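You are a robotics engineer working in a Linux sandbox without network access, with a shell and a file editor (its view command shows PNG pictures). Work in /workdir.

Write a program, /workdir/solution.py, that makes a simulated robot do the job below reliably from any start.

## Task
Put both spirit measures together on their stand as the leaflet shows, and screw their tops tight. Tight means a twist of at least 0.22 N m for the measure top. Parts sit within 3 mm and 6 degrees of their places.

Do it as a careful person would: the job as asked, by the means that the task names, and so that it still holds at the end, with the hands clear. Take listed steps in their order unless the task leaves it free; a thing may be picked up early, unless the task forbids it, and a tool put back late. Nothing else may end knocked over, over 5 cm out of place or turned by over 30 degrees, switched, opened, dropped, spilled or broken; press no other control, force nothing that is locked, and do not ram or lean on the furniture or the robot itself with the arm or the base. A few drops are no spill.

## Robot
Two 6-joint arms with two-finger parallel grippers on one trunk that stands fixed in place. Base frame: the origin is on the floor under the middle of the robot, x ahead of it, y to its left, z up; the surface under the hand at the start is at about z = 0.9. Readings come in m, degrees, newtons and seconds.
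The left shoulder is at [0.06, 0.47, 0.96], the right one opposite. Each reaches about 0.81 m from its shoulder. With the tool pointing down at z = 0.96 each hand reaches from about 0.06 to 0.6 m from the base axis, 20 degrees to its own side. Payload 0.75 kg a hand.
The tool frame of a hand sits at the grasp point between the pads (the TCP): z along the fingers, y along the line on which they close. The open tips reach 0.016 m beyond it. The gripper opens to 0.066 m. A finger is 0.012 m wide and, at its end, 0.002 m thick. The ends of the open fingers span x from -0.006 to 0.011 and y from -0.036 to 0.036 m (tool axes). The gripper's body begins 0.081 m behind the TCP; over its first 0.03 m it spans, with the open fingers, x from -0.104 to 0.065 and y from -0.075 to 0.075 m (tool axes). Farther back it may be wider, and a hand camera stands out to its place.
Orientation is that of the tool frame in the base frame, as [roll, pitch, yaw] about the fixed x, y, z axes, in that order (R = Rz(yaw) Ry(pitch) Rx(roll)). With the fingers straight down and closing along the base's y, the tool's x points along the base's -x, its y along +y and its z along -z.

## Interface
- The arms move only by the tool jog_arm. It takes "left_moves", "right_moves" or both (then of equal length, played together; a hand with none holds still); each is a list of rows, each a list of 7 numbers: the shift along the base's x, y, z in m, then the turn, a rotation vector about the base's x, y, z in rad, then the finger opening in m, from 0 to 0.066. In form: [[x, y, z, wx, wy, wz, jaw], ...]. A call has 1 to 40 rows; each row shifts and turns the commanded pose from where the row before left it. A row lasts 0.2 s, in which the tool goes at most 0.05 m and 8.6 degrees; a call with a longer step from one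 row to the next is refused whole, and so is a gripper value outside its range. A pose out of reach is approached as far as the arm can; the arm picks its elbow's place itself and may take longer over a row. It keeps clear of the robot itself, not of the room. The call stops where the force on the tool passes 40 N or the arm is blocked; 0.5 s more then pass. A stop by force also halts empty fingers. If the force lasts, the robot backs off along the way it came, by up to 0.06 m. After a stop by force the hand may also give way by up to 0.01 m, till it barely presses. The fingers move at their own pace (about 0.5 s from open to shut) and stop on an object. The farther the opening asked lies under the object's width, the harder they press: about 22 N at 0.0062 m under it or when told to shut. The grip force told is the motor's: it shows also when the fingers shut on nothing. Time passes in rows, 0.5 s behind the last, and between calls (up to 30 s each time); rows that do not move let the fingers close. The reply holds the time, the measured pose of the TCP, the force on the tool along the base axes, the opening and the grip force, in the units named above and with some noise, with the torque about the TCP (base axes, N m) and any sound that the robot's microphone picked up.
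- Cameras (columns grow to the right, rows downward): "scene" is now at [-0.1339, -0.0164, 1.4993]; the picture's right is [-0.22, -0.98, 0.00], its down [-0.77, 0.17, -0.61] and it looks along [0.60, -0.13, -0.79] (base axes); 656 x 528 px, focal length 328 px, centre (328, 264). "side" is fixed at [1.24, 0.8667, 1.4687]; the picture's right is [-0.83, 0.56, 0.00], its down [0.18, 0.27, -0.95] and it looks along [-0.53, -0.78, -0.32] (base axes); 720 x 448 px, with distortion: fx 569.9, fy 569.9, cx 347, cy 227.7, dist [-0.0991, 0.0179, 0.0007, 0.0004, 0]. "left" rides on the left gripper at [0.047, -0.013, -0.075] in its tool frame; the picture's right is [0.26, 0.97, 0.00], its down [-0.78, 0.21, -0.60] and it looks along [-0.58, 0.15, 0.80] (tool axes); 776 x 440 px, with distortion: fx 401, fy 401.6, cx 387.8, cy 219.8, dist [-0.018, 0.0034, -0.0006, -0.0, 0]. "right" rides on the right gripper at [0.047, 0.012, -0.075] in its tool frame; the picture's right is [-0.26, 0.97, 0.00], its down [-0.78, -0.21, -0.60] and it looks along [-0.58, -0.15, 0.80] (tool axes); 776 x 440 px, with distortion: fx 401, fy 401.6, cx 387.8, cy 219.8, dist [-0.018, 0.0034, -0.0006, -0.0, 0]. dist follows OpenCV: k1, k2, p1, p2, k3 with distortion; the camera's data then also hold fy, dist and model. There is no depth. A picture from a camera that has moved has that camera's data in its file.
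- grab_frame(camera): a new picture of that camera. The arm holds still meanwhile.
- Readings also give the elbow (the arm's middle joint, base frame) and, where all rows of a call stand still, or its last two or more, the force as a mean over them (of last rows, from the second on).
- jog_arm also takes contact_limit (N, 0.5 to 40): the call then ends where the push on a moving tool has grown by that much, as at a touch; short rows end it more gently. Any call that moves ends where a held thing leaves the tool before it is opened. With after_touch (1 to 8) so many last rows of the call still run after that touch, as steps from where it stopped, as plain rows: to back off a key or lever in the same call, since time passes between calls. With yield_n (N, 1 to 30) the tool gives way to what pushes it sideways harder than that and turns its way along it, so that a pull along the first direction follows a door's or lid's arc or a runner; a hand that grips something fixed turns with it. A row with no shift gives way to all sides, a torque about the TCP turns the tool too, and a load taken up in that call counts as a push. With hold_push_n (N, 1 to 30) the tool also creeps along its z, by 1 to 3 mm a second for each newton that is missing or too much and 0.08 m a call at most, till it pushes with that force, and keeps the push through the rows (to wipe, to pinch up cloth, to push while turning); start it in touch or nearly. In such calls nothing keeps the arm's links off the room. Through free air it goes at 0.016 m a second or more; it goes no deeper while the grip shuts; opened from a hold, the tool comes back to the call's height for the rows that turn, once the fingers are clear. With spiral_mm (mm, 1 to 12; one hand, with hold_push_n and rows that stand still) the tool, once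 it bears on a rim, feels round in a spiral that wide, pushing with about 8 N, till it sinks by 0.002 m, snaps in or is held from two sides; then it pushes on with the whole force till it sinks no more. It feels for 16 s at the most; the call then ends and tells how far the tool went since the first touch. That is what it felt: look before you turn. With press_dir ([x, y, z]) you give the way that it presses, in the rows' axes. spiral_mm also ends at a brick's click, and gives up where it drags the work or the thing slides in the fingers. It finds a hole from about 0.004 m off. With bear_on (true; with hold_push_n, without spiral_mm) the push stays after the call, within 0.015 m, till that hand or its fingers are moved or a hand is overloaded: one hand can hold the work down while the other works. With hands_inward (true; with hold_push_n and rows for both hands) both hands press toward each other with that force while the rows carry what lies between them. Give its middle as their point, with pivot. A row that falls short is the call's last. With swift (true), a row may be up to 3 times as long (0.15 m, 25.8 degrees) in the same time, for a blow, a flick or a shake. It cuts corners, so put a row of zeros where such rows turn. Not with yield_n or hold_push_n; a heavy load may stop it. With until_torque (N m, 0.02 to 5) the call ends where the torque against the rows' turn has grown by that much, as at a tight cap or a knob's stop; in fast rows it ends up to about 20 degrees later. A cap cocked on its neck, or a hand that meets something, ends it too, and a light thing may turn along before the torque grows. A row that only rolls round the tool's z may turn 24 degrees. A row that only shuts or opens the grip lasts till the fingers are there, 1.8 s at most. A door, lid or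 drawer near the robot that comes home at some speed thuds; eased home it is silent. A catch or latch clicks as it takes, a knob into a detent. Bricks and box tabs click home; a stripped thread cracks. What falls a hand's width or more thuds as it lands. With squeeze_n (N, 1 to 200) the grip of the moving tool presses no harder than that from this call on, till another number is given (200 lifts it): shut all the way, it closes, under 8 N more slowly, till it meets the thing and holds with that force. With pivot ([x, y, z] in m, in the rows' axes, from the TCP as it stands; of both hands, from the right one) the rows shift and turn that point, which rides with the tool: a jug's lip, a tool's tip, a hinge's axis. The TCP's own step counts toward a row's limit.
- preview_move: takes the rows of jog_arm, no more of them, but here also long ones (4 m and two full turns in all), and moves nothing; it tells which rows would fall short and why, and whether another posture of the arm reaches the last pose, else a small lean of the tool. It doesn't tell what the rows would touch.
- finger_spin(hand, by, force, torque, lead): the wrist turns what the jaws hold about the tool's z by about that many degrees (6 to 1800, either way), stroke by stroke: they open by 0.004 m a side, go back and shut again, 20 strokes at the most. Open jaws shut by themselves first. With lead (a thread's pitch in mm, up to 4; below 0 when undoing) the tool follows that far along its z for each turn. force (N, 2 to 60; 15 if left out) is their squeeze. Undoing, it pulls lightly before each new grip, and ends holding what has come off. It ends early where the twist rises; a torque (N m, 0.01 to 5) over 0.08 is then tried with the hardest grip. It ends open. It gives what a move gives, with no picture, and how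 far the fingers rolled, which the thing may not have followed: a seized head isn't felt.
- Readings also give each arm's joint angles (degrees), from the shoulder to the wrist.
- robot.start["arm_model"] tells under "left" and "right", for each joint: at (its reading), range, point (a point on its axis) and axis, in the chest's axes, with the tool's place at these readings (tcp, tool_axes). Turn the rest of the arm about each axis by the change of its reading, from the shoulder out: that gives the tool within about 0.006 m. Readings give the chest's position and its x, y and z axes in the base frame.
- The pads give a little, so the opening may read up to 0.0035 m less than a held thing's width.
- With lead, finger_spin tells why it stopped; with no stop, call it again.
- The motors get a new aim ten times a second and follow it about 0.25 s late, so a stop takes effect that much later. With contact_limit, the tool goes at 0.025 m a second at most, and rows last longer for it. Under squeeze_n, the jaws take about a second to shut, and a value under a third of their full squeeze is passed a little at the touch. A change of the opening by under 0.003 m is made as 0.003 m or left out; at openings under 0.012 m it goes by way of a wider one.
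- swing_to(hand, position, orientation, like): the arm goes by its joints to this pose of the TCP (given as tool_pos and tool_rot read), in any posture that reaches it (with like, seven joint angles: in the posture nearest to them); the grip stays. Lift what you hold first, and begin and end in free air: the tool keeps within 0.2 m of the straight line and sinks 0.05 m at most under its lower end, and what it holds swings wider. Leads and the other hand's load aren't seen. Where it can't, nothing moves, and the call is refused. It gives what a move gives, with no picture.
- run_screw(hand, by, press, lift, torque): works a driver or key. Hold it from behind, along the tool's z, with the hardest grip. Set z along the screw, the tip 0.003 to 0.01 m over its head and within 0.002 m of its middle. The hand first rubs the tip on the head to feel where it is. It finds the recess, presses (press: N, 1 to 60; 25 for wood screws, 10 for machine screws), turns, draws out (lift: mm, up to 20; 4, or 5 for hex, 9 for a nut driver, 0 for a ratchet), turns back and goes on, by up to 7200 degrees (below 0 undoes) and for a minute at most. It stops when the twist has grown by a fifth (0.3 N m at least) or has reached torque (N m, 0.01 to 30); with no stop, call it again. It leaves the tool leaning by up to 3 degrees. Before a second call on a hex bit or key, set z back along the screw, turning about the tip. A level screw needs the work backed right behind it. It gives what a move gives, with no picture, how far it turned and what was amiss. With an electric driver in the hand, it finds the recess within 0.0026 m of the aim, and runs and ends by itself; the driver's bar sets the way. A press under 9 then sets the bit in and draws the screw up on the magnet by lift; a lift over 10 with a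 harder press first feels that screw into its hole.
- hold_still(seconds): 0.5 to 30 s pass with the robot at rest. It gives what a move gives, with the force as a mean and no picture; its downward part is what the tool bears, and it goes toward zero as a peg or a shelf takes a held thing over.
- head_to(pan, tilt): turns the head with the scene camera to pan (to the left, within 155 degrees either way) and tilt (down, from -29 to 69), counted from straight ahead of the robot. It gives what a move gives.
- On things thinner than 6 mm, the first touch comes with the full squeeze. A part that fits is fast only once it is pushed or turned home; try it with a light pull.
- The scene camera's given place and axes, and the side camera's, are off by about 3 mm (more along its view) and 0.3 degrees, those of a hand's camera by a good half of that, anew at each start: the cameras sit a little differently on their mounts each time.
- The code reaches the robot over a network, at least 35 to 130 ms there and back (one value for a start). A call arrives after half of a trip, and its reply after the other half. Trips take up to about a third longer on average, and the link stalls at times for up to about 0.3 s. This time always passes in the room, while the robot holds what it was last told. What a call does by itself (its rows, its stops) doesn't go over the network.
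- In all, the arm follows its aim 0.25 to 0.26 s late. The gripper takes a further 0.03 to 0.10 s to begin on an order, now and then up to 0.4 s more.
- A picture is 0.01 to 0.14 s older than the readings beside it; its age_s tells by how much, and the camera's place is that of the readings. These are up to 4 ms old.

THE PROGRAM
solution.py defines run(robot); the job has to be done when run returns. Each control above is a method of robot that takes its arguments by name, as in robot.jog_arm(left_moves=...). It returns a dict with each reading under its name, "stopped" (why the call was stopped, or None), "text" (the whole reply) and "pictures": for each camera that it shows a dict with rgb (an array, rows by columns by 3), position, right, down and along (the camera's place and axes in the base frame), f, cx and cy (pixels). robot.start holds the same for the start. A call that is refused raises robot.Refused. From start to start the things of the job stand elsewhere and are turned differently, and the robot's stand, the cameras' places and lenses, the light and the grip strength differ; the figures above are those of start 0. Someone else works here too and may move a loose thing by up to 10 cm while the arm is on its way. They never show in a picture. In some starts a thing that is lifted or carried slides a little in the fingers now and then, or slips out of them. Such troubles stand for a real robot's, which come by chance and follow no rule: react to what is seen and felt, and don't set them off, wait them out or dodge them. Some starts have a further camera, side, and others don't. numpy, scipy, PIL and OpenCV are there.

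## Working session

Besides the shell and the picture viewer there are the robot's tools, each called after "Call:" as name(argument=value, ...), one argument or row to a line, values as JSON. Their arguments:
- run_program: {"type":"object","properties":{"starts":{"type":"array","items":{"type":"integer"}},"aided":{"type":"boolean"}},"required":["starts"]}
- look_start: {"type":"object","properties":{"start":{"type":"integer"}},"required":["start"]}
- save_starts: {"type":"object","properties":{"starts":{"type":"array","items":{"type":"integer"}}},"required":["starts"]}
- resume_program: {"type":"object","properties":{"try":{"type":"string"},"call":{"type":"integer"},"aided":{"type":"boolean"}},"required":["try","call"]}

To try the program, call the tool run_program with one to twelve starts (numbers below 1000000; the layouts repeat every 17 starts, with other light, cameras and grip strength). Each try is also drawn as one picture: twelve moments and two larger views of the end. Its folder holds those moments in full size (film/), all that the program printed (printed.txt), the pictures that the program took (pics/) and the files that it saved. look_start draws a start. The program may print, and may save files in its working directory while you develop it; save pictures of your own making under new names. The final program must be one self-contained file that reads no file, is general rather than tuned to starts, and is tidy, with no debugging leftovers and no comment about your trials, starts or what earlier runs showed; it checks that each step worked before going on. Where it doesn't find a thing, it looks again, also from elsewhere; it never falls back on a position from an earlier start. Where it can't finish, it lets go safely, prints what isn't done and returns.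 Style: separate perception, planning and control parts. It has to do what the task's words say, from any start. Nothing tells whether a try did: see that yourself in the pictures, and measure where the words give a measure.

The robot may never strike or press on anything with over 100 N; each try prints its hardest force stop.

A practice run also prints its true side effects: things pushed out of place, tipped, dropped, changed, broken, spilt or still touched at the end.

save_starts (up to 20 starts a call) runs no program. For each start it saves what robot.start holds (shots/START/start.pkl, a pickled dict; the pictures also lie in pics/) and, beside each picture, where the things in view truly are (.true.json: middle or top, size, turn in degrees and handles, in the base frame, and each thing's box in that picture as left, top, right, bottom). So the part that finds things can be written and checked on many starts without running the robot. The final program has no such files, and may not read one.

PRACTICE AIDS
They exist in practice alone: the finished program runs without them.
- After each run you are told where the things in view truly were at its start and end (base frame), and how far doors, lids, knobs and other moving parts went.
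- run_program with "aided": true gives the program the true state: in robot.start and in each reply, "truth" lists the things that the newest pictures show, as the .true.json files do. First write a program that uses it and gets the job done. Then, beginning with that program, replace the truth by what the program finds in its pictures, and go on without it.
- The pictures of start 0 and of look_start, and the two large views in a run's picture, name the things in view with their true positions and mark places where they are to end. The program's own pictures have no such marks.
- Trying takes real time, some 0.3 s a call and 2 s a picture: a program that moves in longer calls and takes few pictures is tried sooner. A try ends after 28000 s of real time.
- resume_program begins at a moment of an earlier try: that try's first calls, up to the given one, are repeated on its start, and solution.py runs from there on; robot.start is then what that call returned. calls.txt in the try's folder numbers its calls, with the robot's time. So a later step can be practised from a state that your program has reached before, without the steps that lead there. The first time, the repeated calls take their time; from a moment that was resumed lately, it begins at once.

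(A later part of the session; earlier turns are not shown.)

Call:
run_program(
  starts=[192,193,194,195,196,197,198,199,200,201,202,203],
  aided=false,
)

```text
start 192: the program ran to its end; ended at 1472 s after 714 calls; force stops 1, the hardest at 40 N; side effects: none; picture: runs/047_start192/film.png
truly, at the start (base frame, m): measure stand middle [0.459, -0.036, 0.976], turned -95.0 degrees; push bar middle [0.351, 0.01, 0.906], turned -100.0 degrees; spring middle [0.43, 0.219, 0.909], turned -159.0 degrees; valve body middle [0.444, -0.32, 0.913], turned -130.0 degrees; seal ring middle [0.437, -0.394, 0.915], turned -107.0 degrees; plunger middle [0.34, 0.262, 0.91], turned -130.0 degrees; short chamber middle [0.349, 0.142, 0.921], turned -89.0 degrees; cork collar middle [0.482, -0.541, 0.91], turned 32.0 degrees; push bar middle [0.363, -0.19, 0.906], turned 83.0 degrees; spring middle [0.343, -0.058, 0.909], turned -2.0 degrees; valve body middle [0.519, -0.479, 0.913], turned -104.0 degrees; seal ring middle [0.415, -0.466, 0.915], turned -107.0 degrees; plunger middle [0.497, 0.289, 0.91], turned 98.0 degrees; tall chamber middle [0.33, -0.37, 0.934], turned 10.0 degrees; cork collar middle [0.436, -0.595, 0.91], turned -31.0 degrees; measure top middle [0.48, -0.213, 0.918], turned 116.0 degrees
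truly, at the end (base frame, m): measure stand middle [0.407, -0.181, 0.976], turned -97.0 degrees; push bar middle [0.412, -0.129, 0.928], turned -97.0 degrees; spring middle [0.4, -0.233, 0.943], turned 151.0 degrees; valve body middle [0.412, -0.129, 0.966], turned -106.0 degrees; seal ring middle [0.412, -0.129, 0.969], turned -136.0 degrees; plunger middle [0.412, -0.129, 0.989], turned -169.0 degrees; short chamber middle [0.412, -0.129, 0.993], turned -114.0 degrees; cork collar middle [0.412, -0.129, 1.037], turned 83.0 degrees; push bar middle [0.401, -0.232, 0.928], turned 83.0 degrees; spring middle [0.413, -0.129, 0.943], turned -16.0 degrees; valve body middle [0.4, -0.232, 0.966], turned -71.0 degrees; seal ring middle [0.4, -0.232, 0.969], turned -145.0 degrees; plunger middle [0.4, -0.232, 0.989], turned 25.0 degrees; tall chamber middle [0.4, -0.233, 1.006], turned 26.0 degrees; cork collar middle [0.4, -0.232, 1.063], turned 37.0 degrees; measure top middle [0.413, -0.129, 1.032], turned 62.0 degrees
Both measures are put together and their tops are tight.

start 193: the program ran to its end; ended at 1384 s after 685 calls; force stops 0; side effects: none; picture: runs/047_start193/film.png
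truly, at the start (base frame, m): measure stand middle [0.386, 0.065, 0.976], turned -86.0 degrees; push bar middle [0.273, 0.044, 0.906], turned 67.0 degrees; spring middle [0.337, 0.279, 0.909], turned 91.0 degrees; valve body middle [0.455, -0.524, 0.913], turned 45.0 degrees; seal ring middle [0.409, -0.351, 0.915], turned -96.0 degrees; plunger middle [0.349, -0.068, 0.91], turned 1.0 degrees; short chamber middle [0.29, 0.256, 0.921], turned 81.0 degrees; cork collar middle [0.271, -0.526, 0.91], turned 22.0 degrees; push bar middle [0.426, 0.216, 0.906], turned -38.0 degrees; spring middle [0.304, 0.174, 0.909], turned 97.0 degrees; valve body middle [0.325, -0.297, 0.913], turned 76.0 degrees; seal ring middle [0.402, -0.425, 0.915], turned -96.0 degrees; plunger middle [0.449, 0.303, 0.91], turned 14.0 degrees; tall chamber middle [0.277, -0.056, 0.934], turned -116.0 degrees; cork collar middle [0.269, -0.293, 0.91], turned -72.0 degrees; measure top middle [0.355, -0.503, 0.918], turned -93.0 degrees
truly, at the end (base frame, m): measure stand middle [0.358, -0.145, 0.976], turned -83.0 degrees; push bar middle [0.351, -0.094, 0.928], turned 95.0 degrees; spring middle [0.365, -0.197, 0.943], turned -45.0 degrees; valve body middle [0.365, -0.197, 0.966], turned 98.0 degrees; seal ring middle [0.351, -0.095, 0.969], turned -127.0 degrees; plunger middle [0.351, -0.094, 0.989], turned 33.0 degrees; short chamber middle [0.351, -0.094, 0.993], turned 54.0 degrees; cork collar middle [0.365, -0.197, 1.063], turned 79.0 degrees; push bar middle [0.365, -0.197, 0.928], turned -84.0 degrees; spring middle [0.351, -0.094, 0.943], turned 59.0 degrees; valve body middle [0.351, -0.094, 0.966], turned 94.0 degrees; seal ring middle [0.365, -0.197, 0.969], turned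 -136.0 degrees; plunger middle [0.365, -0.197, 0.989], turned -18.0 degrees; tall chamber middle [0.365, -0.197, 1.006], turned -119.0 degrees; cork collar middle [0.351, -0.094, 1.037], turned -45.0 degrees; measure top middle [0.364, -0.197, 1.058], turned -64.0 degrees
Both measures are put together and their tops are tight.

start 194: the program ran to its end; ended at 1378 s after 640 calls; force stops 0; side effects: none; picture: runs/047_start194/film.png
truly, at the start (base frame, m): measure stand middle [0.407, -0.019, 0.976], turned -91.0 degrees; push bar middle [0.387, 0.135, 0.906], turned -166.0 degrees; spring middle [0.448, 0.189, 0.909], turned 46.0 degrees; valve body middle [0.382, -0.418, 0.913], turned -172.0 degrees; seal ring middle [0.473, -0.437, 0.915], turned -83.0 degrees; plunger middle [0.279, 0.325, 0.91], turned 152.0 degrees; short chamber middle [0.392, 0.355, 0.921], turned 40.0 degrees; cork collar middle [0.284, -0.354, 0.91], turned 48.0 degrees; push bar middle [0.309, -0.08, 0.906], turned -43.0 degrees; spring middle [0.313, 0.182, 0.909], turned 78.0 degrees; valve body middle [0.403, -0.218, 0.913], turned 13.0 degrees; seal ring middle [0.482, -0.511, 0.915], turned -83.0 degrees; plunger middle [0.386, 0.238, 0.91], turned -18.0 degrees; tall chamber middle [0.286, -0.556, 0.934], turned 17.0 degrees; cork collar middle [0.277, -0.442, 0.91], turned -160.0 degrees; measure top middle [0.435, -0.302, 0.918], turned -129.0 degrees
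truly, at the end (base frame, m): measure stand middle [0.343, -0.141, 0.976], turned -104.0 degrees; push bar middle [0.329, -0.19, 0.928], turned -106.0 degrees; spring middle [0.33, -0.191, 0.943], turned 7.0 degrees; valve body middle [0.356, -0.09, 0.966], turned -135.0 degrees; seal ring middle [0.33, -0.19, 0.969], turned 47.0 degrees; plunger middle [0.329, -0.19, 0.989], turned 102.0 degrees; short chamber middle [0.356, -0.091, 0.993], turned -11.0 degrees; cork collar middle [0.356, -0.09, 1.037], turned 74.0 degrees; push bar middle [0.356, -0.09, 0.928], turned -105.0 degrees; spring middle [0.355, -0.09, 0.943], turned 70.0 degrees; valve body middle [0.329, -0.19, 0.966], turned 37.0 degrees; seal ring middle [0.356, -0.091, 0.969], turned 43.0 degrees; plunger middle [0.355, -0.09, 0.989], turned -51.0 degrees; tall chamber middle [0.33, -0.19, 1.006], turned 83.0 degrees; cork collar middle [0.329, -0.191, 1.063], turned -133.0 degrees; measure top middle [0.33, -0.191, 1.058], turned -123.0 degrees
Both measures are put together and their tops are tight.

start 195: the program ran to its end; ended at 1407 s after 724 calls; force stops 1, the hardest at 40 N; side effects: none; picture: runs/047_start195/film.png
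truly, at the start (base frame, m): measure stand middle [0.421, -0.023, 0.976], turned 93.0 degrees; push bar middle [0.309, 0.153, 0.906], turned -86.0 degrees; spring middle [0.34, 0.081, 0.909], turned 93.0 degrees; valve body middle [0.433, -0.282, 0.913], turned 5.0 degrees; seal ring middle [0.45, -0.46, 0.915], turned -104.0 degrees; plunger middle [0.418, 0.172, 0.91], turned 26.0 degrees; short chamber middle [0.312, 0.296, 0.921], turned 152.0 degrees; cork collar middle [0.457, -0.358, 0.91], turned 167.0 degrees; push bar middle [0.33, -0.01, 0.906], turned 125.0 degrees; spring middle [0.362, 0.151, 0.909], turned 37.0 degrees; valve body middle [0.282, -0.591, 0.913], turned -17.0 degrees; seal ring middle [0.433, -0.533, 0.915], turned -104.0 degrees; plunger middle [0.398, -0.175, 0.91], turned 51.0 degrees; tall chamber middle [0.471, -0.609, 0.934], turned 5.0 degrees; cork collar middle [0.346, -0.176, 0.91], turned 177.0 degrees; measure top middle [0.305, -0.288, 0.918], turned 70.0 degrees
truly, at the end (base frame, m): measure stand middle [0.413, -0.22, 0.976], turned 92.0 degrees; push bar middle [0.412, -0.167, 0.928], turned -87.0 degrees; spring middle [0.415, -0.272, 0.943], turned 61.0 degrees; valve body middle [0.415, -0.271, 0.966], turned -12.0 degrees; seal ring middle [0.415, -0.271, 0.969], turned -171.0 degrees; plunger middle [0.412, -0.168, 0.989], turned -15.0 degrees; short chamber middle [0.414, -0.271, 0.993], turned 74.0 degrees; cork collar middle [0.412, -0.168, 1.063], turned 161.0 degrees; push bar middle [0.415, -0.271, 0.928], turned 93.0 degrees; spring middle [0.412, -0.168, 0.943], turned -8.0 degrees; valve body middle [0.412, -0.168, 0.966], turned 52.0 degrees; seal ring middle [0.411, -0.168, 0.969], turned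 -140.0 degrees; plunger middle [0.415, -0.271, 0.989], turned 15.0 degrees; tall chamber middle [0.412, -0.167, 1.006], turned 65.0 degrees; cork collar middle [0.415, -0.272, 1.037], turned 176.0 degrees; measure top middle [0.412, -0.168, 1.058], turned -80.0 degrees
Both measures are put together and their tops are tight.

start 196: the program ran to its end; ended at 1391 s after 673 calls; force stops 0; side effects: none; picture: runs/047_start196/film.png
truly, at the start (base frame, m): measure stand middle [0.383, 0.025, 0.976], turned -97.0 degrees; push bar middle [0.287, 0.024, 0.906], turned -69.0 degrees; spring middle [0.389, 0.223, 0.909], turned 119.0 degrees; valve body middle [0.361, -0.375, 0.913], turned -96.0 degrees; seal ring middle [0.451, -0.419, 0.915], turned -85.0 degrees; plunger middle [0.405, 0.366, 0.91], turned -78.0 degrees; short chamber middle [0.33, 0.203, 0.921], turned -126.0 degrees; cork collar middle [0.443, -0.604, 0.91], turned -88.0 degrees; push bar middle [0.439, -0.156, 0.906], turned 85.0 degrees; spring middle [0.395, 0.309, 0.909], turned -84.0 degrees; valve body middle [0.282, -0.417, 0.913], turned -1.0 degrees; seal ring middle [0.458, -0.494, 0.915], turned -85.0 degrees; plunger middle [0.455, -0.009, 0.91], turned 179.0 degrees; tall chamber middle [0.314, -0.142, 0.934], turned 142.0 degrees; cork collar middle [0.392, -0.17, 0.91], turned -90.0 degrees; measure top middle [0.313, -0.215, 0.918], turned 74.0 degrees
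truly, at the end (base frame, m): measure stand middle [0.369, -0.159, 0.976], turned -93.0 degrees; push bar middle [0.371, -0.106, 0.928], turned -92.0 degrees; spring middle [0.371, -0.107, 0.943], turned 127.0 degrees; valve body middle [0.372, -0.107, 0.966], turned -64.0 degrees; seal ring middle [0.367, -0.21, 0.969], turned -142.0 degrees; plunger middle [0.367, -0.21, 0.989], turned -145.0 degrees; short chamber middle [0.373, -0.107, 0.993], turned -159.0 degrees; cork collar middle [0.367, -0.21, 1.063], turned -32.0 degrees; push bar middle [0.367, -0.211, 0.928], turned 87.0 degrees; spring middle [0.367, -0.21, 0.943], turned -141.0 degrees; valve body middle [0.367, -0.211, 0.966], turned 21.0 degrees; seal ring middle [0.372, -0.107, 0.969], turned 47.0 degrees; plunger middle [0.372, -0.107, 0.989], turned 178.0 degrees; tall chamber middle [0.367, -0.211, 1.006], turned 130.0 degrees; cork collar middle [0.372, -0.107, 1.037], turned -63.0 degrees; measure top middle [0.367, -0.211, 1.058], turned 65.0 degrees
Both measures are put together and their tops are tight.

start 197: the program ran to its end; ended at 1222 s after 588 calls; force stops 0; side effects: none; picture: runs/047_start197/film.png
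truly, at the start (base frame, m): measure stand middle [0.355, 0.031, 0.976], turned -77.0 degrees; push bar middle [0.482, 0.294, 0.906], turned -99.0 degrees; spring middle [0.264, 0.234, 0.909], turned -69.0 degrees; valve body middle [0.423, -0.299, 0.913], turned 5.0 degrees; seal ring middle [0.459, -0.436, 0.915], turned -112.0 degrees; plunger middle [0.27, 0.003, 0.91], turned 173.0 degrees; short chamber middle [0.442, 0.19, 0.921], turned -86.0 degrees; cork collar middle [0.417, -0.133, 0.91], turned 179.0 degrees; push bar middle [0.453, -0.218, 0.906], turned -120.0 degrees; spring middle [0.441, 0.087, 0.909], turned -126.0 degrees; valve body middle [0.368, -0.201, 0.913], turned 142.0 degrees; seal ring middle [0.431, -0.506, 0.915], turned -112.0 degrees; plunger middle [0.447, 0.004, 0.91], turned -166.0 degrees; tall chamber middle [0.432, -0.361, 0.934], turned -100.0 degrees; cork collar middle [0.29, -0.277, 0.91], turned 74.0 degrees; measure top middle [0.323, -0.44, 0.918], turned -114.0 degrees
truly, at the end (base frame, m): measure stand middle [0.323, -0.119, 0.976], turned -90.0 degrees; push bar middle [0.323, -0.068, 0.928], turned -93.0 degrees; spring middle [0.324, -0.171, 0.943], turned -97.0 degrees; valve body middle [0.324, -0.171, 0.966], turned -24.0 degrees; seal ring middle [0.323, -0.067, 0.969], turned -130.0 degrees; plunger middle [0.323, -0.067, 0.989], turned -127.0 degrees; short chamber middle [0.322, -0.067, 0.993], turned -120.0 degrees; cork collar middle [0.324, -0.172, 1.063], turned 121.0 degrees; push bar middle [0.324, -0.172, 0.928], turned -88.0 degrees; spring middle [0.324, -0.067, 0.943], turned -145.0 degrees; valve body middle [0.323, -0.067, 0.966], turned 143.0 degrees; seal ring middle [0.323, -0.171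, 0.969], turned -132.0 degrees; plunger middle [0.324, -0.171, 0.989], turned -168.0 degrees; tall chamber middle [0.324, -0.171, 1.006], turned -69.0 degrees; cork collar middle [0.323, -0.068, 1.037], turned 92.0 degrees; measure top middle [0.323, -0.067, 1.032], turned -86.0 degrees
Both measures are put together and their tops are tight.

start 198: the program ran to its end; ended at 1364 s after 673 calls; force stops 0; side effects: none; picture: runs/047_start198/film.png
truly, at the start (base frame, m): measure stand middle [0.458, -0.013, 0.976], turned -90.0 degrees; push bar middle [0.312, -0.203, 0.906], turned -72.0 degrees; spring middle [0.362, 0.177, 0.909], turned -21.0 degrees; valve body middle [0.39, -0.296, 0.913], turned 150.0 degrees; seal ring middle [0.516, -0.458, 0.915], turned -107.0 degrees; plunger middle [0.32, 0.025, 0.91], turned -49.0 degrees; short chamber middle [0.418, 0.168, 0.921], turned 91.0 degrees; cork collar middle [0.344, -0.386, 0.91], turned -113.0 degrees; push bar middle [0.304, -0.061, 0.906], turned -127.0 degrees; spring middle [0.368, -0.114, 0.909], turned 135.0 degrees; valve body middle [0.418, -0.594, 0.913], turned -130.0 degrees; seal ring middle [0.495, -0.529, 0.915], turned -107.0 degrees; plunger middle [0.405, 0.283, 0.91], turned -117.0 degrees; tall chamber middle [0.473, -0.358, 0.934], turned -1.0 degrees; cork collar middle [0.55, -0.595, 0.91], turned 110.0 degrees; measure top middle [0.467, -0.202, 0.918], turned -151.0 degrees
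truly, at the end (base frame, m): measure stand middle [0.43, -0.214, 0.976], turned -91.0 degrees; push bar middle [0.43, -0.266, 0.928], turned -90.0 degrees; spring middle [0.429, -0.265, 0.943], turned -82.0 degrees; valve body middle [0.432, -0.162, 0.966], turned 162.0 degrees; seal ring middle [0.431, -0.162, 0.969], turned -140.0 degrees; plunger middle [0.431, -0.162, 0.989], turned -64.0 degrees; short chamber middle [0.431, -0.161, 0.993], turned 51.0 degrees; cork collar middle [0.431, -0.161, 1.037], turned -91.0 degrees; push bar middle [0.431, -0.162, 0.928], turned -91.0 degrees; spring middle [0.431, -0.162, 0.943], turned 153.0 degrees; valve body middle [0.43, -0.266, 0.966], turned -79.0 degrees; seal ring middle [0.429, -0.265, 0.969], turned -151.0 degrees; plunger middle [0.43, -0.266, 0.989], turned 177.0 degrees; tall chamber middle [0.429, -0.266, 1.006], turned 12.0 degrees; cork collar middle [0.429, -0.266, 1.063], turned 172.0 degrees; measure top middle [0.43, -0.266, 1.058], turned 131.0 degrees
Both measures are put together and their tops are tight.

start 199: the program ran to its end; ended at 1361 s after 672 calls; force stops 0; side effects: none; picture: runs/047_start199/film.png
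truly, at the start (base frame, m): measure stand middle [0.415, 0.073, 0.976], turned -92.0 degrees; push bar middle [0.265, 0.103, 0.906], turned -99.0 degrees; spring middle [0.346, 0.193, 0.909], turned -82.0 degrees; valve body middle [0.297, -0.326, 0.913], turned -64.0 degrees; seal ring middle [0.469, -0.362, 0.915], turned -71.0 degrees; plunger middle [0.319, 0.107, 0.91], turned -125.0 degrees; short chamber middle [0.397, 0.394, 0.921], turned 114.0 degrees; cork collar middle [0.319, -0.15, 0.91], turned -45.0 degrees; push bar middle [0.45, -0.223, 0.906], turned 124.0 degrees; spring middle [0.523, 0.306, 0.909], turned 29.0 degrees; valve body middle [0.383, -0.35, 0.913], turned -29.0 degrees; seal ring middle [0.493, -0.433, 0.915], turned -71.0 degrees; plunger middle [0.418, 0.208, 0.91], turned 22.0 degrees; tall chamber middle [0.397, -0.086, 0.934], turned -61.0 degrees; cork collar middle [0.323, -0.481, 0.91], turned 119.0 degrees; measure top middle [0.301, -0.039, 0.918], turned 172.0 degrees
truly, at the end (base frame, m): measure stand middle [0.405, -0.197, 0.976], turned -90.0 degrees; push bar middle [0.405, -0.145, 0.928], turned -91.0 degrees; spring middle [0.406, -0.145, 0.943], turned -119.0 degrees; valve body middle [0.405, -0.248, 0.966], turned -62.0 degrees; seal ring middle [0.405, -0.248, 0.969], turned 32.0 degrees; plunger middle [0.405, -0.145, 0.989], turned -141.0 degrees; short chamber middle [0.405, -0.145, 0.993], turned 43.0 degrees; cork collar middle [0.405, -0.145, 1.037], turned -53.0 degrees; push bar middle [0.406, -0.248, 0.928], turned 91.0 degrees; spring middle [0.405, -0.249, 0.943], turned -4.0 degrees; valve body middle [0.405, -0.144, 0.966], turned 2.0 degrees; seal ring middle [0.405, -0.145, 0.969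], turned 42.0 degrees; plunger middle [0.405, -0.249, 0.989], turned -35.0 degrees; tall chamber middle [0.405, -0.248, 1.006], turned -76.0 degrees; cork collar middle [0.405, -0.248, 1.063], turned 153.0 degrees; measure top middle [0.406, -0.145, 1.032], turned 78.0 degrees
Both measures are put together and their tops are tight.

start 200: the program ran to its end; ended at 1513 s after 699 calls; force stops 0; side effects: none; picture: runs/047_start200/film.png
truly, at the start (base frame, m): measure stand middle [0.41, 0.093, 0.976], turned -88.0 degrees; push bar middle [0.267, 0.081, 0.906], turned -77.0 degrees; spring middle [0.27, 0.244, 0.909], turned -117.0 degrees; valve body middle [0.375, -0.044, 0.913], turned 88.0 degrees; seal ring middle [0.446, -0.381, 0.915], turned -100.0 degrees; plunger middle [0.342, 0.235, 0.91], turned 43.0 degrees; short chamber middle [0.28, -0.03, 0.921], turned 61.0 degrees; cork collar middle [0.329, -0.441, 0.91], turned -92.0 degrees; push bar middle [0.426, -0.231, 0.906], turned 19.0 degrees; spring middle [0.451, 0.246, 0.909], turned -80.0 degrees; valve body middle [0.449, -0.563, 0.913], turned 34.0 degrees; seal ring middle [0.432, -0.455, 0.915], turned -100.0 degrees; plunger middle [0.336, 0.158, 0.91], turned -8.0 degrees; tall chamber middle [0.416, -0.125, 0.934], turned 34.0 degrees; cork collar middle [0.506, -0.411, 0.91], turned -167.0 degrees; measure top middle [0.332, -0.348, 0.918], turned 35.0 degrees
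truly, at the end (base frame, m): measure stand middle [0.361, -0.145, 0.976], turned -91.0 degrees; push bar middle [0.362, -0.093, 0.928], turned -92.0 degrees; spring middle [0.363, -0.093, 0.943], turned -178.0 degrees; valve body middle [0.362, -0.093, 0.966], turned 125.0 degrees; seal ring middle [0.362, -0.093, 0.969], turned -129.0 degrees; plunger middle [0.36, -0.197, 0.989], turned 55.0 degrees; short chamber middle [0.362, -0.093, 0.993], turned 49.0 degrees; cork collar middle [0.362, -0.093, 1.037], turned -55.0 degrees; push bar middle [0.36, -0.197, 0.928], turned 87.0 degrees; spring middle [0.361, -0.197, 0.943], turned -42.0 degrees; valve body middle [0.36, -0.197, 0.966], turned 111.0 degrees; seal ring middle [0.36, -0.197, 0.969], turned -138.0 degrees; plunger middle [0.362, -0.093, 0.989], turned 10.0 degrees; tall chamber middle [0.361, -0.197, 1.006], turned 31.0 degrees; cork collar middle [0.359, -0.197, 1.063], turned -139.0 degrees; measure top middle [0.362, -0.093, 1.032], turned 4.0 degrees
Both measures are put together and their tops are tight.

start 201: the program ran to its end; ended at 1718 s after 781 calls; force stops 0; side effects: none; picture: runs/047_start201/film.png
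truly, at the start (base frame, m): measure stand middle [0.399, 0.004, 0.976], turned -91.0 degrees; push bar middle [0.321, -0.201, 0.906], turned -127.0 degrees; spring middle [0.378, 0.166, 0.909], turned -145.0 degrees; valve body middle [0.427, -0.17, 0.913], turned 131.0 degrees; seal ring middle [0.42, -0.46, 0.915], turned -77.0 degrees; plunger middle [0.306, 0.27, 0.91], turned -141.0 degrees; short chamber middle [0.382, 0.235, 0.921], turned -170.0 degrees; cork collar middle [0.388, -0.623, 0.91], turned 71.0 degrees; push bar middle [0.297, 0.055, 0.906], turned -30.0 degrees; spring middle [0.281, 0.176, 0.909], turned -139.0 degrees; valve body middle [0.323, -0.346, 0.913], turned -8.0 degrees; seal ring middle [0.437, -0.533, 0.915], turned -77.0 degrees; plunger middle [0.423, 0.161, 0.91], turned 4.0 degrees; tall chamber middle [0.343, -0.48, 0.934], turned 161.0 degrees; cork collar middle [0.267, -0.493, 0.91], turned 9.0 degrees; measure top middle [0.408, -0.269, 0.918], turned 139.0 degrees
truly, at the end (base frame, m): measure stand middle [0.351, -0.135, 0.976], turned -99.0 degrees; push bar middle [0.343, -0.186, 0.928], turned -98.0 degrees; spring middle [0.343, -0.186, 0.943], turned 147.0 degrees; valve body middle [0.343, -0.186, 0.966], turned 114.0 degrees; seal ring middle [0.343, -0.185, 0.969], turned 41.0 degrees; plunger middle [0.411, -0.01, 0.91], turned -167.0 degrees; short chamber middle [0.359, -0.084, 0.993], turned 161.0 degrees; cork collar middle [0.343, -0.186, 1.063], turned 154.0 degrees; push bar middle [0.359, -0.083, 0.928], turned -101.0 degrees; spring middle [0.359, -0.083, 0.943], turned -137.0 degrees; valve body middle [0.359, -0.084, 0.966], turned 14.0 degrees; seal ring middle [0.359, -0.084, 0.969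], turned 49.0 degrees; plunger middle [0.343, -0.186, 0.989], turned -44.0 degrees; tall chamber middle [0.343, -0.185, 1.006], turned -155.0 degrees; cork collar middle [0.359, -0.084, 1.037], turned 51.0 degrees; measure top middle [0.343, -0.186, 1.058], turned -147.0 degrees
Both measures are put together and their tops are tight.

start 202: the program ran to its end; ended at 1737 s after 872 calls; force stops 0; side effects: none; picture: runs/047_start202/film.png
truly, at the start (base frame, m): measure stand middle [0.452, 0.132, 0.976], turned 77.0 degrees; push bar middle [0.365, -0.101, 0.906], turned -131.0 degrees; spring middle [0.494, 0.351, 0.909], turned -4.0 degrees; valve body middle [0.43, -0.188, 0.913], turned -94.0 degrees; seal ring middle [0.513, -0.371, 0.915], turned -106.0 degrees; plunger middle [0.308, 0.249, 0.91], turned 88.0 degrees; short chamber middle [0.41, 0.279, 0.921], turned -151.0 degrees; cork collar middle [0.339, -0.226, 0.91], turned -21.0 degrees; push bar middle [0.329, 0.158, 0.906], turned 106.0 degrees; spring middle [0.529, 0.303, 0.909], turned 42.0 degrees; valve body middle [0.44, -0.09, 0.913], turned 178.0 degrees; seal ring middle [0.493, -0.443, 0.915], turned -106.0 degrees; plunger middle [0.429, -0.033, 0.91], turned 93.0 degrees; tall chamber middle [0.507, -0.187, 0.934], turned 125.0 degrees; cork collar middle [0.458, -0.305, 0.91], turned 115.0 degrees; measure top middle [0.35, -0.3, 0.918], turned -178.0 degrees
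truly, at the end (base frame, m): measure stand middle [0.398, -0.211, 0.976], turned 85.0 degrees; push bar middle [0.393, -0.262, 0.928], turned -94.0 degrees; spring middle [0.403, -0.159, 0.943], turned -81.0 degrees; valve body middle [0.402, -0.159, 0.966], turned -105.0 degrees; seal ring middle [0.393, -0.263, 0.969], turned -158.0 degrees; plunger middle [0.403, -0.159, 0.989], turned 52.0 degrees; short chamber middle [0.393, -0.263, 0.993], turned 153.0 degrees; cork collar middle [0.393, -0.262, 1.037], turned -40.0 degrees; push bar middle [0.402, -0.159, 0.928], turned 87.0 degrees; spring middle [0.392, -0.263, 0.943], turned -25.0 degrees; valve body middle [0.393, -0.263, 0.966], turned 130.0 degrees; seal ring middle [0.402, -0.16, 0.969], turned -141.0 degrees; plunger middle [0.393, -0.263, 0.989], turned 72.0 degrees; tall chamber middle [0.403, -0.159, 1.006], turned 134.0 degrees; cork collar middle [0.402, -0.159, 1.063], turned 67.0 degrees; measure top middle [0.402, -0.159, 1.058], turned 140.0 degrees
Both measures are put together and their tops are tight.

start 203: the program ran to its end; ended at 1252 s after 617 calls; force stops 0; side effects: none; picture: runs/047_start203/film.png
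truly, at the start (base frame, m): measure stand middle [0.378, -0.004, 0.976], turned -95.0 degrees; push bar middle [0.39, 0.159, 0.906], turned -150.0 degrees; spring middle [0.301, -0.091, 0.909], turned -141.0 degrees; valve body middle [0.468, -0.177, 0.913], turned -174.0 degrees; seal ring middle [0.408, -0.371, 0.915], turned -81.0 degrees; plunger middle [0.354, 0.221, 0.91], turned -151.0 degrees; short chamber middle [0.349, 0.358, 0.921], turned -116.0 degrees; cork collar middle [0.387, -0.571, 0.91], turned -113.0 degrees; push bar middle [0.377, -0.253, 0.906], turned 145.0 degrees; spring middle [0.3, 0.044, 0.909], turned -107.0 degrees; valve body middle [0.304, -0.462, 0.913], turned -67.0 degrees; seal ring middle [0.419, -0.445, 0.915], turned -81.0 degrees; plunger middle [0.34, 0.281, 0.91], turned -170.0 degrees; tall chamber middle [0.359, -0.182, 0.934], turned 87.0 degrees; cork collar middle [0.283, -0.227, 0.91], turned -107.0 degrees; measure top middle [0.289, -0.546, 0.918], turned -135.0 degrees
truly, at the end (base frame, m): measure stand middle [0.366, -0.151, 0.976], turned -90.0 degrees; push bar middle [0.367, -0.099, 0.928], turned -92.0 degrees; spring middle [0.367, -0.099, 0.943], turned -131.0 degrees; valve body middle [0.366, -0.203, 0.966], turned -150.0 degrees; seal ring middle [0.367, -0.098, 0.969], turned -142.0 degrees; plunger middle [0.367, -0.099, 0.989], turned 162.0 degrees; short chamber middle [0.367, -0.098, 0.993], turned 169.0 degrees; cork collar middle [0.367, -0.099, 1.037], turned -25.0 degrees; push bar middle [0.366, -0.203, 0.928], turned -92.0 degrees; spring middle [0.367, -0.203, 0.943], turned -133.0 degrees; valve body middle [0.367, -0.099, 0.966], turned -32.0 degrees; seal ring middle [0.366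, -0.203, 0.969], turned 42.0 degrees; plunger middle [0.366, -0.203, 0.989], turned 145.0 degrees; tall chamber middle [0.366, -0.202, 1.006], turned 85.0 degrees; cork collar middle [0.366, -0.203, 1.063], turned -107.0 degrees; measure top middle [0.366, -0.203, 1.058], turned -93.0 degrees
Both measures are put together and their tops are tight.
```

```bash
cd /workdir; ls runs/047_start201 | head; ls runs/047_start201/pics | wc -l; head -3 runs/047_start201/calls.txt | cut -c1-250; grep -n "grab_frame\|head_to" runs/047_start201/calls.txt | cut -c1-60 | awk '{printf "%s %s %s | ",$1,$2,$4$5}' | cut -c1-6000; ls runs/047_start201/pics | head -8
```

```text
calls.txt
film
film.png
pics
printed.txt
solution.py
364
1 5.0 s jog_arm
2 10.5 s jog_arm
3 11.8 s head_to
3:3 11.8 head_to | 4:4 11.9 grab_frame | 6:6 23.7 grab_frame | 8:8 26.9 grab_frame | 10:10 30.0 grab_frame | 12:12 33.0 grab_frame | 14:14 36.0 grab_frame | 16:16 38.9 grab_frame | 18:18 41.7 grab_frame | 21:21 49.3 grab_frame | 23:23 52.5 grab_frame | 25:25 55.2 grab_frame | 27:27 58.2 grab_frame | 29:29 61.2 grab_frame | 31:31 64.2 grab_frame | 33:33 66.9 grab_frame | 35:35 99.7 grab_frame | 38:38 117.6 grab_frame | 40:40 120.5 grab_frame | 45:45 127.4 grab_frame | 47:47 131.6 grab_frame | 66:66 161.1 grab_frame | 69:69 171.4 grab_frame | 71:71 174.7 grab_frame | 78:78 183.9 grab_frame | 80:80 186.6 grab_frame | 86:86 197.9 grab_frame | 96:96 221.2 grab_frame | 98:98 223.8 grab_frame | 108:108 243.1 grab_frame | 110:110 247.4 grab_frame | 112:112 253.7 grab_frame | 117:117 261.5 grab_frame | 119:119 266.3 grab_frame | 134:134 294.8 grab_frame | 136:136 297.4 grab_frame | 138:138 300.2 grab_frame | 141:141 312.6 grab_frame | 143:143 317.4 grab_frame | 145:145 320.7 grab_frame | 152:152 329.4 grab_frame | 154:154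 332.3 grab_frame | 175:175 381.4 grab_frame | 178:178 391.8 grab_frame | 181:181 402.3 grab_frame | 183:183 405.1 grab_frame | 191:191 415.3 grab_frame | 193:193 421.3 grab_frame | 201:201 442.4 grab_frame | 203:203 447.9 grab_frame | 209:209 456.0 grab_frame | 211:211 460.0 grab_frame | 227:227 487.6 grab_frame | 229:229 489.3 grab_frame | 231:231 493.1 grab_frame | 233:233 495.3 grab_frame | 238:238 502.8 grab_frame | 240:240 508.9 grab_frame | 252:252 530.7 grab_frame | 254:254 536.0 grab_frame | 256:256 539.2 grab_frame | 266:266 553.0 grab_frame | 268:268 558.1 grab_frame | 278:278 577.1 grab_frame | 280:280 582.4 grab_frame | 284:284 590.1 grab_frame | 286:286 594.7 grab_frame | 288:288 597.0 grab_frame | 294:294 605.9 grab_frame | 296:296 614.9 grab_frame | 299:299 620.2 grab_frame | 307:307 632.7 grab_frame | 309:309 642.9 grab_frame | 311:311 645.0 grab_frame | 316:316 653.1 grab_frame | 318:318 655.7 grab_frame | 324:324 667.6 grab_frame | 326:326 670.0 grab_frame | 332:332 679.2 grab_frame | 334:334 684.2 grab_frame | 337:337 690.5 grab_frame | 349:349 706.8 grab_frame | 352:352 719.4 grab_frame | 354:354 725.2 grab_frame | 356:356 728.7 grab_frame | 361:361 735.4 grab_frame | 363:363 738.7 grab_frame | 386:386 772.5 grab_frame | 389:389 783.4 grab_frame | 391:391 786.7 grab_frame | 393:393 791.6 grab_frame | 395:395 797.5 grab_frame | 397:397 804.4 grab_frame | 399:399 809.1 grab_frame | 401:401 813.0 grab_frame | 403:403 816.4 grab_frame | 405:405 819.9 grab_frame | 407:407 823.4 grab_frame | 409:409 826.2 grab_frame | 411:411 828.7 grab_frame | 413:413 833.2 grab_frame | 415:415 836.6 grab_frame | 417:417 840.0 grab_frame | 419:419 842.5 grab_frame | 422:422 850.1 grab_frame | 425:425 860.8 grab_frame | 428:428 871.7 grab_frame | 431:431 883.0 grab_frame |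 433:433 889.1 grab_frame | 435:435 894.8 grab_frame | 438:438 903.5 grab_frame | 440:440 907.6 grab_frame | 443:443 919.6 grab_frame | 445:445 925.9 grab_frame | 448:448 932.6 grab_frame | 451:451 942.9 grab_frame | 453:453 948.0 grab_frame | 456:456 954.5 grab_frame | 459:459 960.3 grab_frame | 461:461 965.9 grab_frame | 464:464 975.8 grab_frame | 466:466 980.9 grab_frame | 469:469 986.1 grab_frame | 471:471 988.6 grab_frame | 473:473 991.7 grab_frame | 476:476 996.6 grab_frame | 478:478 1000.3 grab_frame | 481:481 1006.2 grab_frame | 484:484 1012.1 grab_frame | 487:487 1017.7 grab_frame | 490:490 1023.1 grab_frame | 493:493 1029.3 grab_frame | 495:495 1032.7 grab_frame | 498:498 1039.6 grab_frame | 500:500 1041.9 grab_frame | 502:502 1046.1 grab_frame | 504:504 1051.5 grab_frame | 508:508 1061.4 grab_frame | 511:511 1074.5 grab_frame | 513:513 1079.0 grab_frame | 516:516 1090.1 grab_frame | 518:518 1092.6 grab_frame | 525:525 1101.9 grab_frame | 527:527 1108.9 grab_frame | 535:535 1131.3 grab_frame | 537:537 1133.6 grab_frame | 542:542 1140.7 grab_frame | 544:544 1144.6 grab_frame | 553:553 1161.6 grab_frame | 556:556 1170.5 grab_frame | 558:558 1172.9 grab_frame | 564:564 1181.0 grab_frame | 566:566 1184.5 grab_frame | 579:579 1205.6 grab_frame | 582:582 1215.9 grab_frame | 584:584 1218.1 grab_frame | 590:590 1227.2 grab_frame | 592:592 1230.4 grab_frame | 603:603 1249.3 grab_frame | 605:605 1254.6 grab_frame | 607:607 1256.8 grab_frame | 612:612 1264.1 grab_frame | 614:614 1272.1 grab_frame | 671:671 1423.5 grab_frame | 673:673 1429.3 grab_frame | 675:675 1431.3 grab_frame | 680:680 1438.7 grab_frame | 682:682 1444.0 grab_frame | 733:733 1610.1 grab_frame | 735:735 1616.2 grab_frame | 737:737 1618.4 grab_frame | 742:742 1625.3 grab_frame | 744:744 1633.7 grab_frame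 | 755:755 1669.3 grab_frame | 757:757 1675.9 grab_frame | 759:759 1678.3 grab_frame | 765:765 1686.2 grab_frame | 767:767 1691.8 grab_frame | 780:780 1712.9 grab_frame | 
000_left.json
000_left.png
000_right.json
000_right.png
000_scene.json
000_scene.png
000_side.json
000_side.png
```

View /workdir/runs/047_start201/film.png

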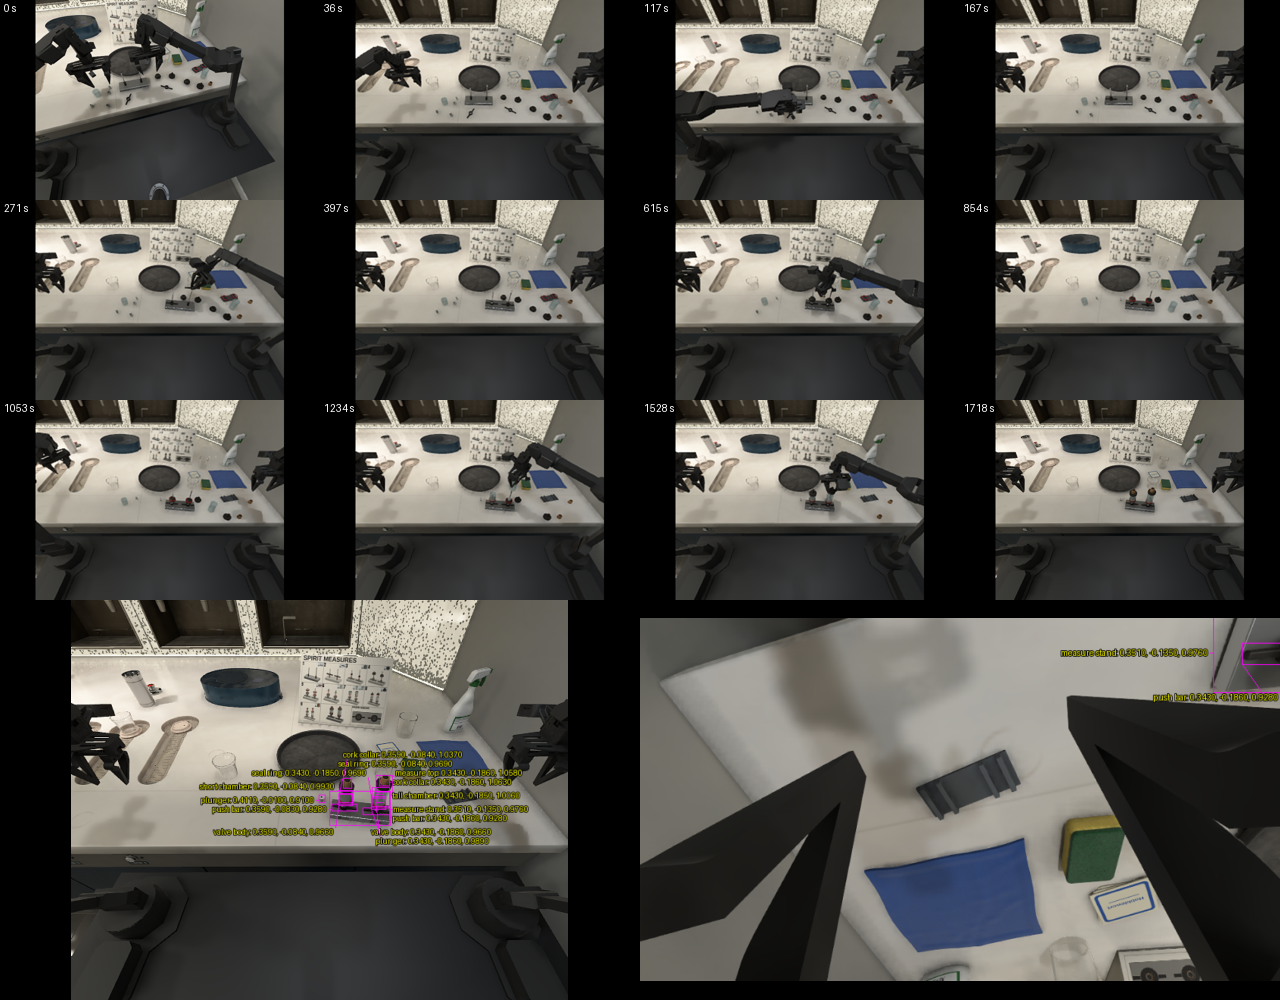

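```bash
cd /workdir && ls runs/047_start201/pics/*.png | sed 's/.*\///' | sed -n '70,145p' | tr '\n' ' '; sed -n '355,392p;504,517p' runs/047_start201/calls.txt | cut -c1-100 | tr '\n' ';'; python - <<'EOF'
import re,glob,cv2,numpy as np
calls=[l.split() for l in open('runs/047_start201/calls.txt')]
g=[int(c[0]) for c in calls if len(c)>3 and c[3]=='grab_frame']
P=sorted(p for p in glob.glob('runs/047_start201/pics/*.png') if '/000_' not in p)
print(len(g),len(P))
M=dict(zip(g,P))
def mont(ns,name):
    ims=[]
    for n in ns:
        im=cv2.resize(cv2.imread(M[n]),(620,352));cv2.putText(im,str(n),(5,25),0,.8,(0,255,255),2);ims.append(im)
    cv2.imwrite(name,np.vstack([np.hstack(ims[i:i+3]) for i in range(0,len(ims),3)]))
mont([354,356,361,363,386,389,391,393,395,504,508,511],'view/m1.png')
EOF
```

```text
326_right.png 328_right.png 334_right.png 337_right.png 340_right.png 348_right.png 350_right.png 352_right.png 358_right.png 360_right.png 366_right.png 368_right.png 374_right.png 377_right.png 380_right.png 392_right.png 395_left.png 398_left.png 400_left.png 405_left.png 407_left.png 431_left.png 434_right.png 436_right.png 438_right.png 440_right.png 442_right.png 445_right.png 447_right.png 449_right.png 451_right.png 453_right.png 455_right.png 457_right.png 459_right.png 461_right.png 463_right.png 465_right.png 468_left.png 472_right.png 475_left.png 478_right.png 480_right.png 482_right.png 486_left.png 488_left.png 491_right.png 493_right.png 496_left.png 499_right.png 502_right.png 505_left.png 508_right.png 510_right.png 513_left.png 515_left.png 518_right.png 520_right.png 522_right.png 525_left.png 528_left.png 531_right.png 534_left.png 537_right.png 540_left.png 543_right.png 545_right.png 548_left.png 550_left.png 552_left.png 554_left.png 559_left.png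 562_right.png 564_right.png 567_left.png 569_left.png 355 728.6 s jog_arm;356 728.7 s grab_frame;357 730.5 s jog_arm;358 732.0 s jog_arm;359 733.8 s jog_arm;360 735.3 s jog_arm;361 735.4 s grab_frame;362 738.6 s jog_arm;363 738.7 s grab_frame;364 743.7 s jog_arm;365 745.1 s jog_arm;366 746.7 s jog_arm;367 747.7 s jog_arm;368 748.7 s jog_arm;369 749.8 s jog_arm;370 750.8 s jog_arm;371 751.8 s jog_arm;372 753.5 s jog_arm;373 754.5 s jog_arm;374 755.5 s jog_arm;375 756.5 s jog_arm;376 757.5 s jog_arm;377 758.6 s jog_arm;378 760.4 s jog_arm;379 762.6 s jog_arm;380 764.9 s jog_arm;381 765.9 s jog_arm;382 767.5 s jog_arm;383 768.7 s jog_arm;384 769.8 s jog_arm;385 772.4 s jog_arm;386 772.5 s grab_frame;387 779.2 s jog_arm;388 783.2 s jog_arm;389 783.4 s grab_frame;390 786.5 s jog_arm;391 786.7 s grab_frame;392 791.5 s jog_arm;504 1051.5 s grab_frame;505 1052.8 s jog_arm;506 1053.8 s jog_arm;507 1061.1 s jog_arm;508 1061.4 s grab_frame;509 1068.1 s jog_arm;510 1074.4 s jog_arm;511 1074.5 s grab_frame;512 1078.9 s jog_arm;513 1079.0 s grab_frame;514 1085.2 s jog_arm;515 1089.9 s jog_arm;516 1090.1 s grab_frame;517 1092.5 s jog_arm;178 178
```

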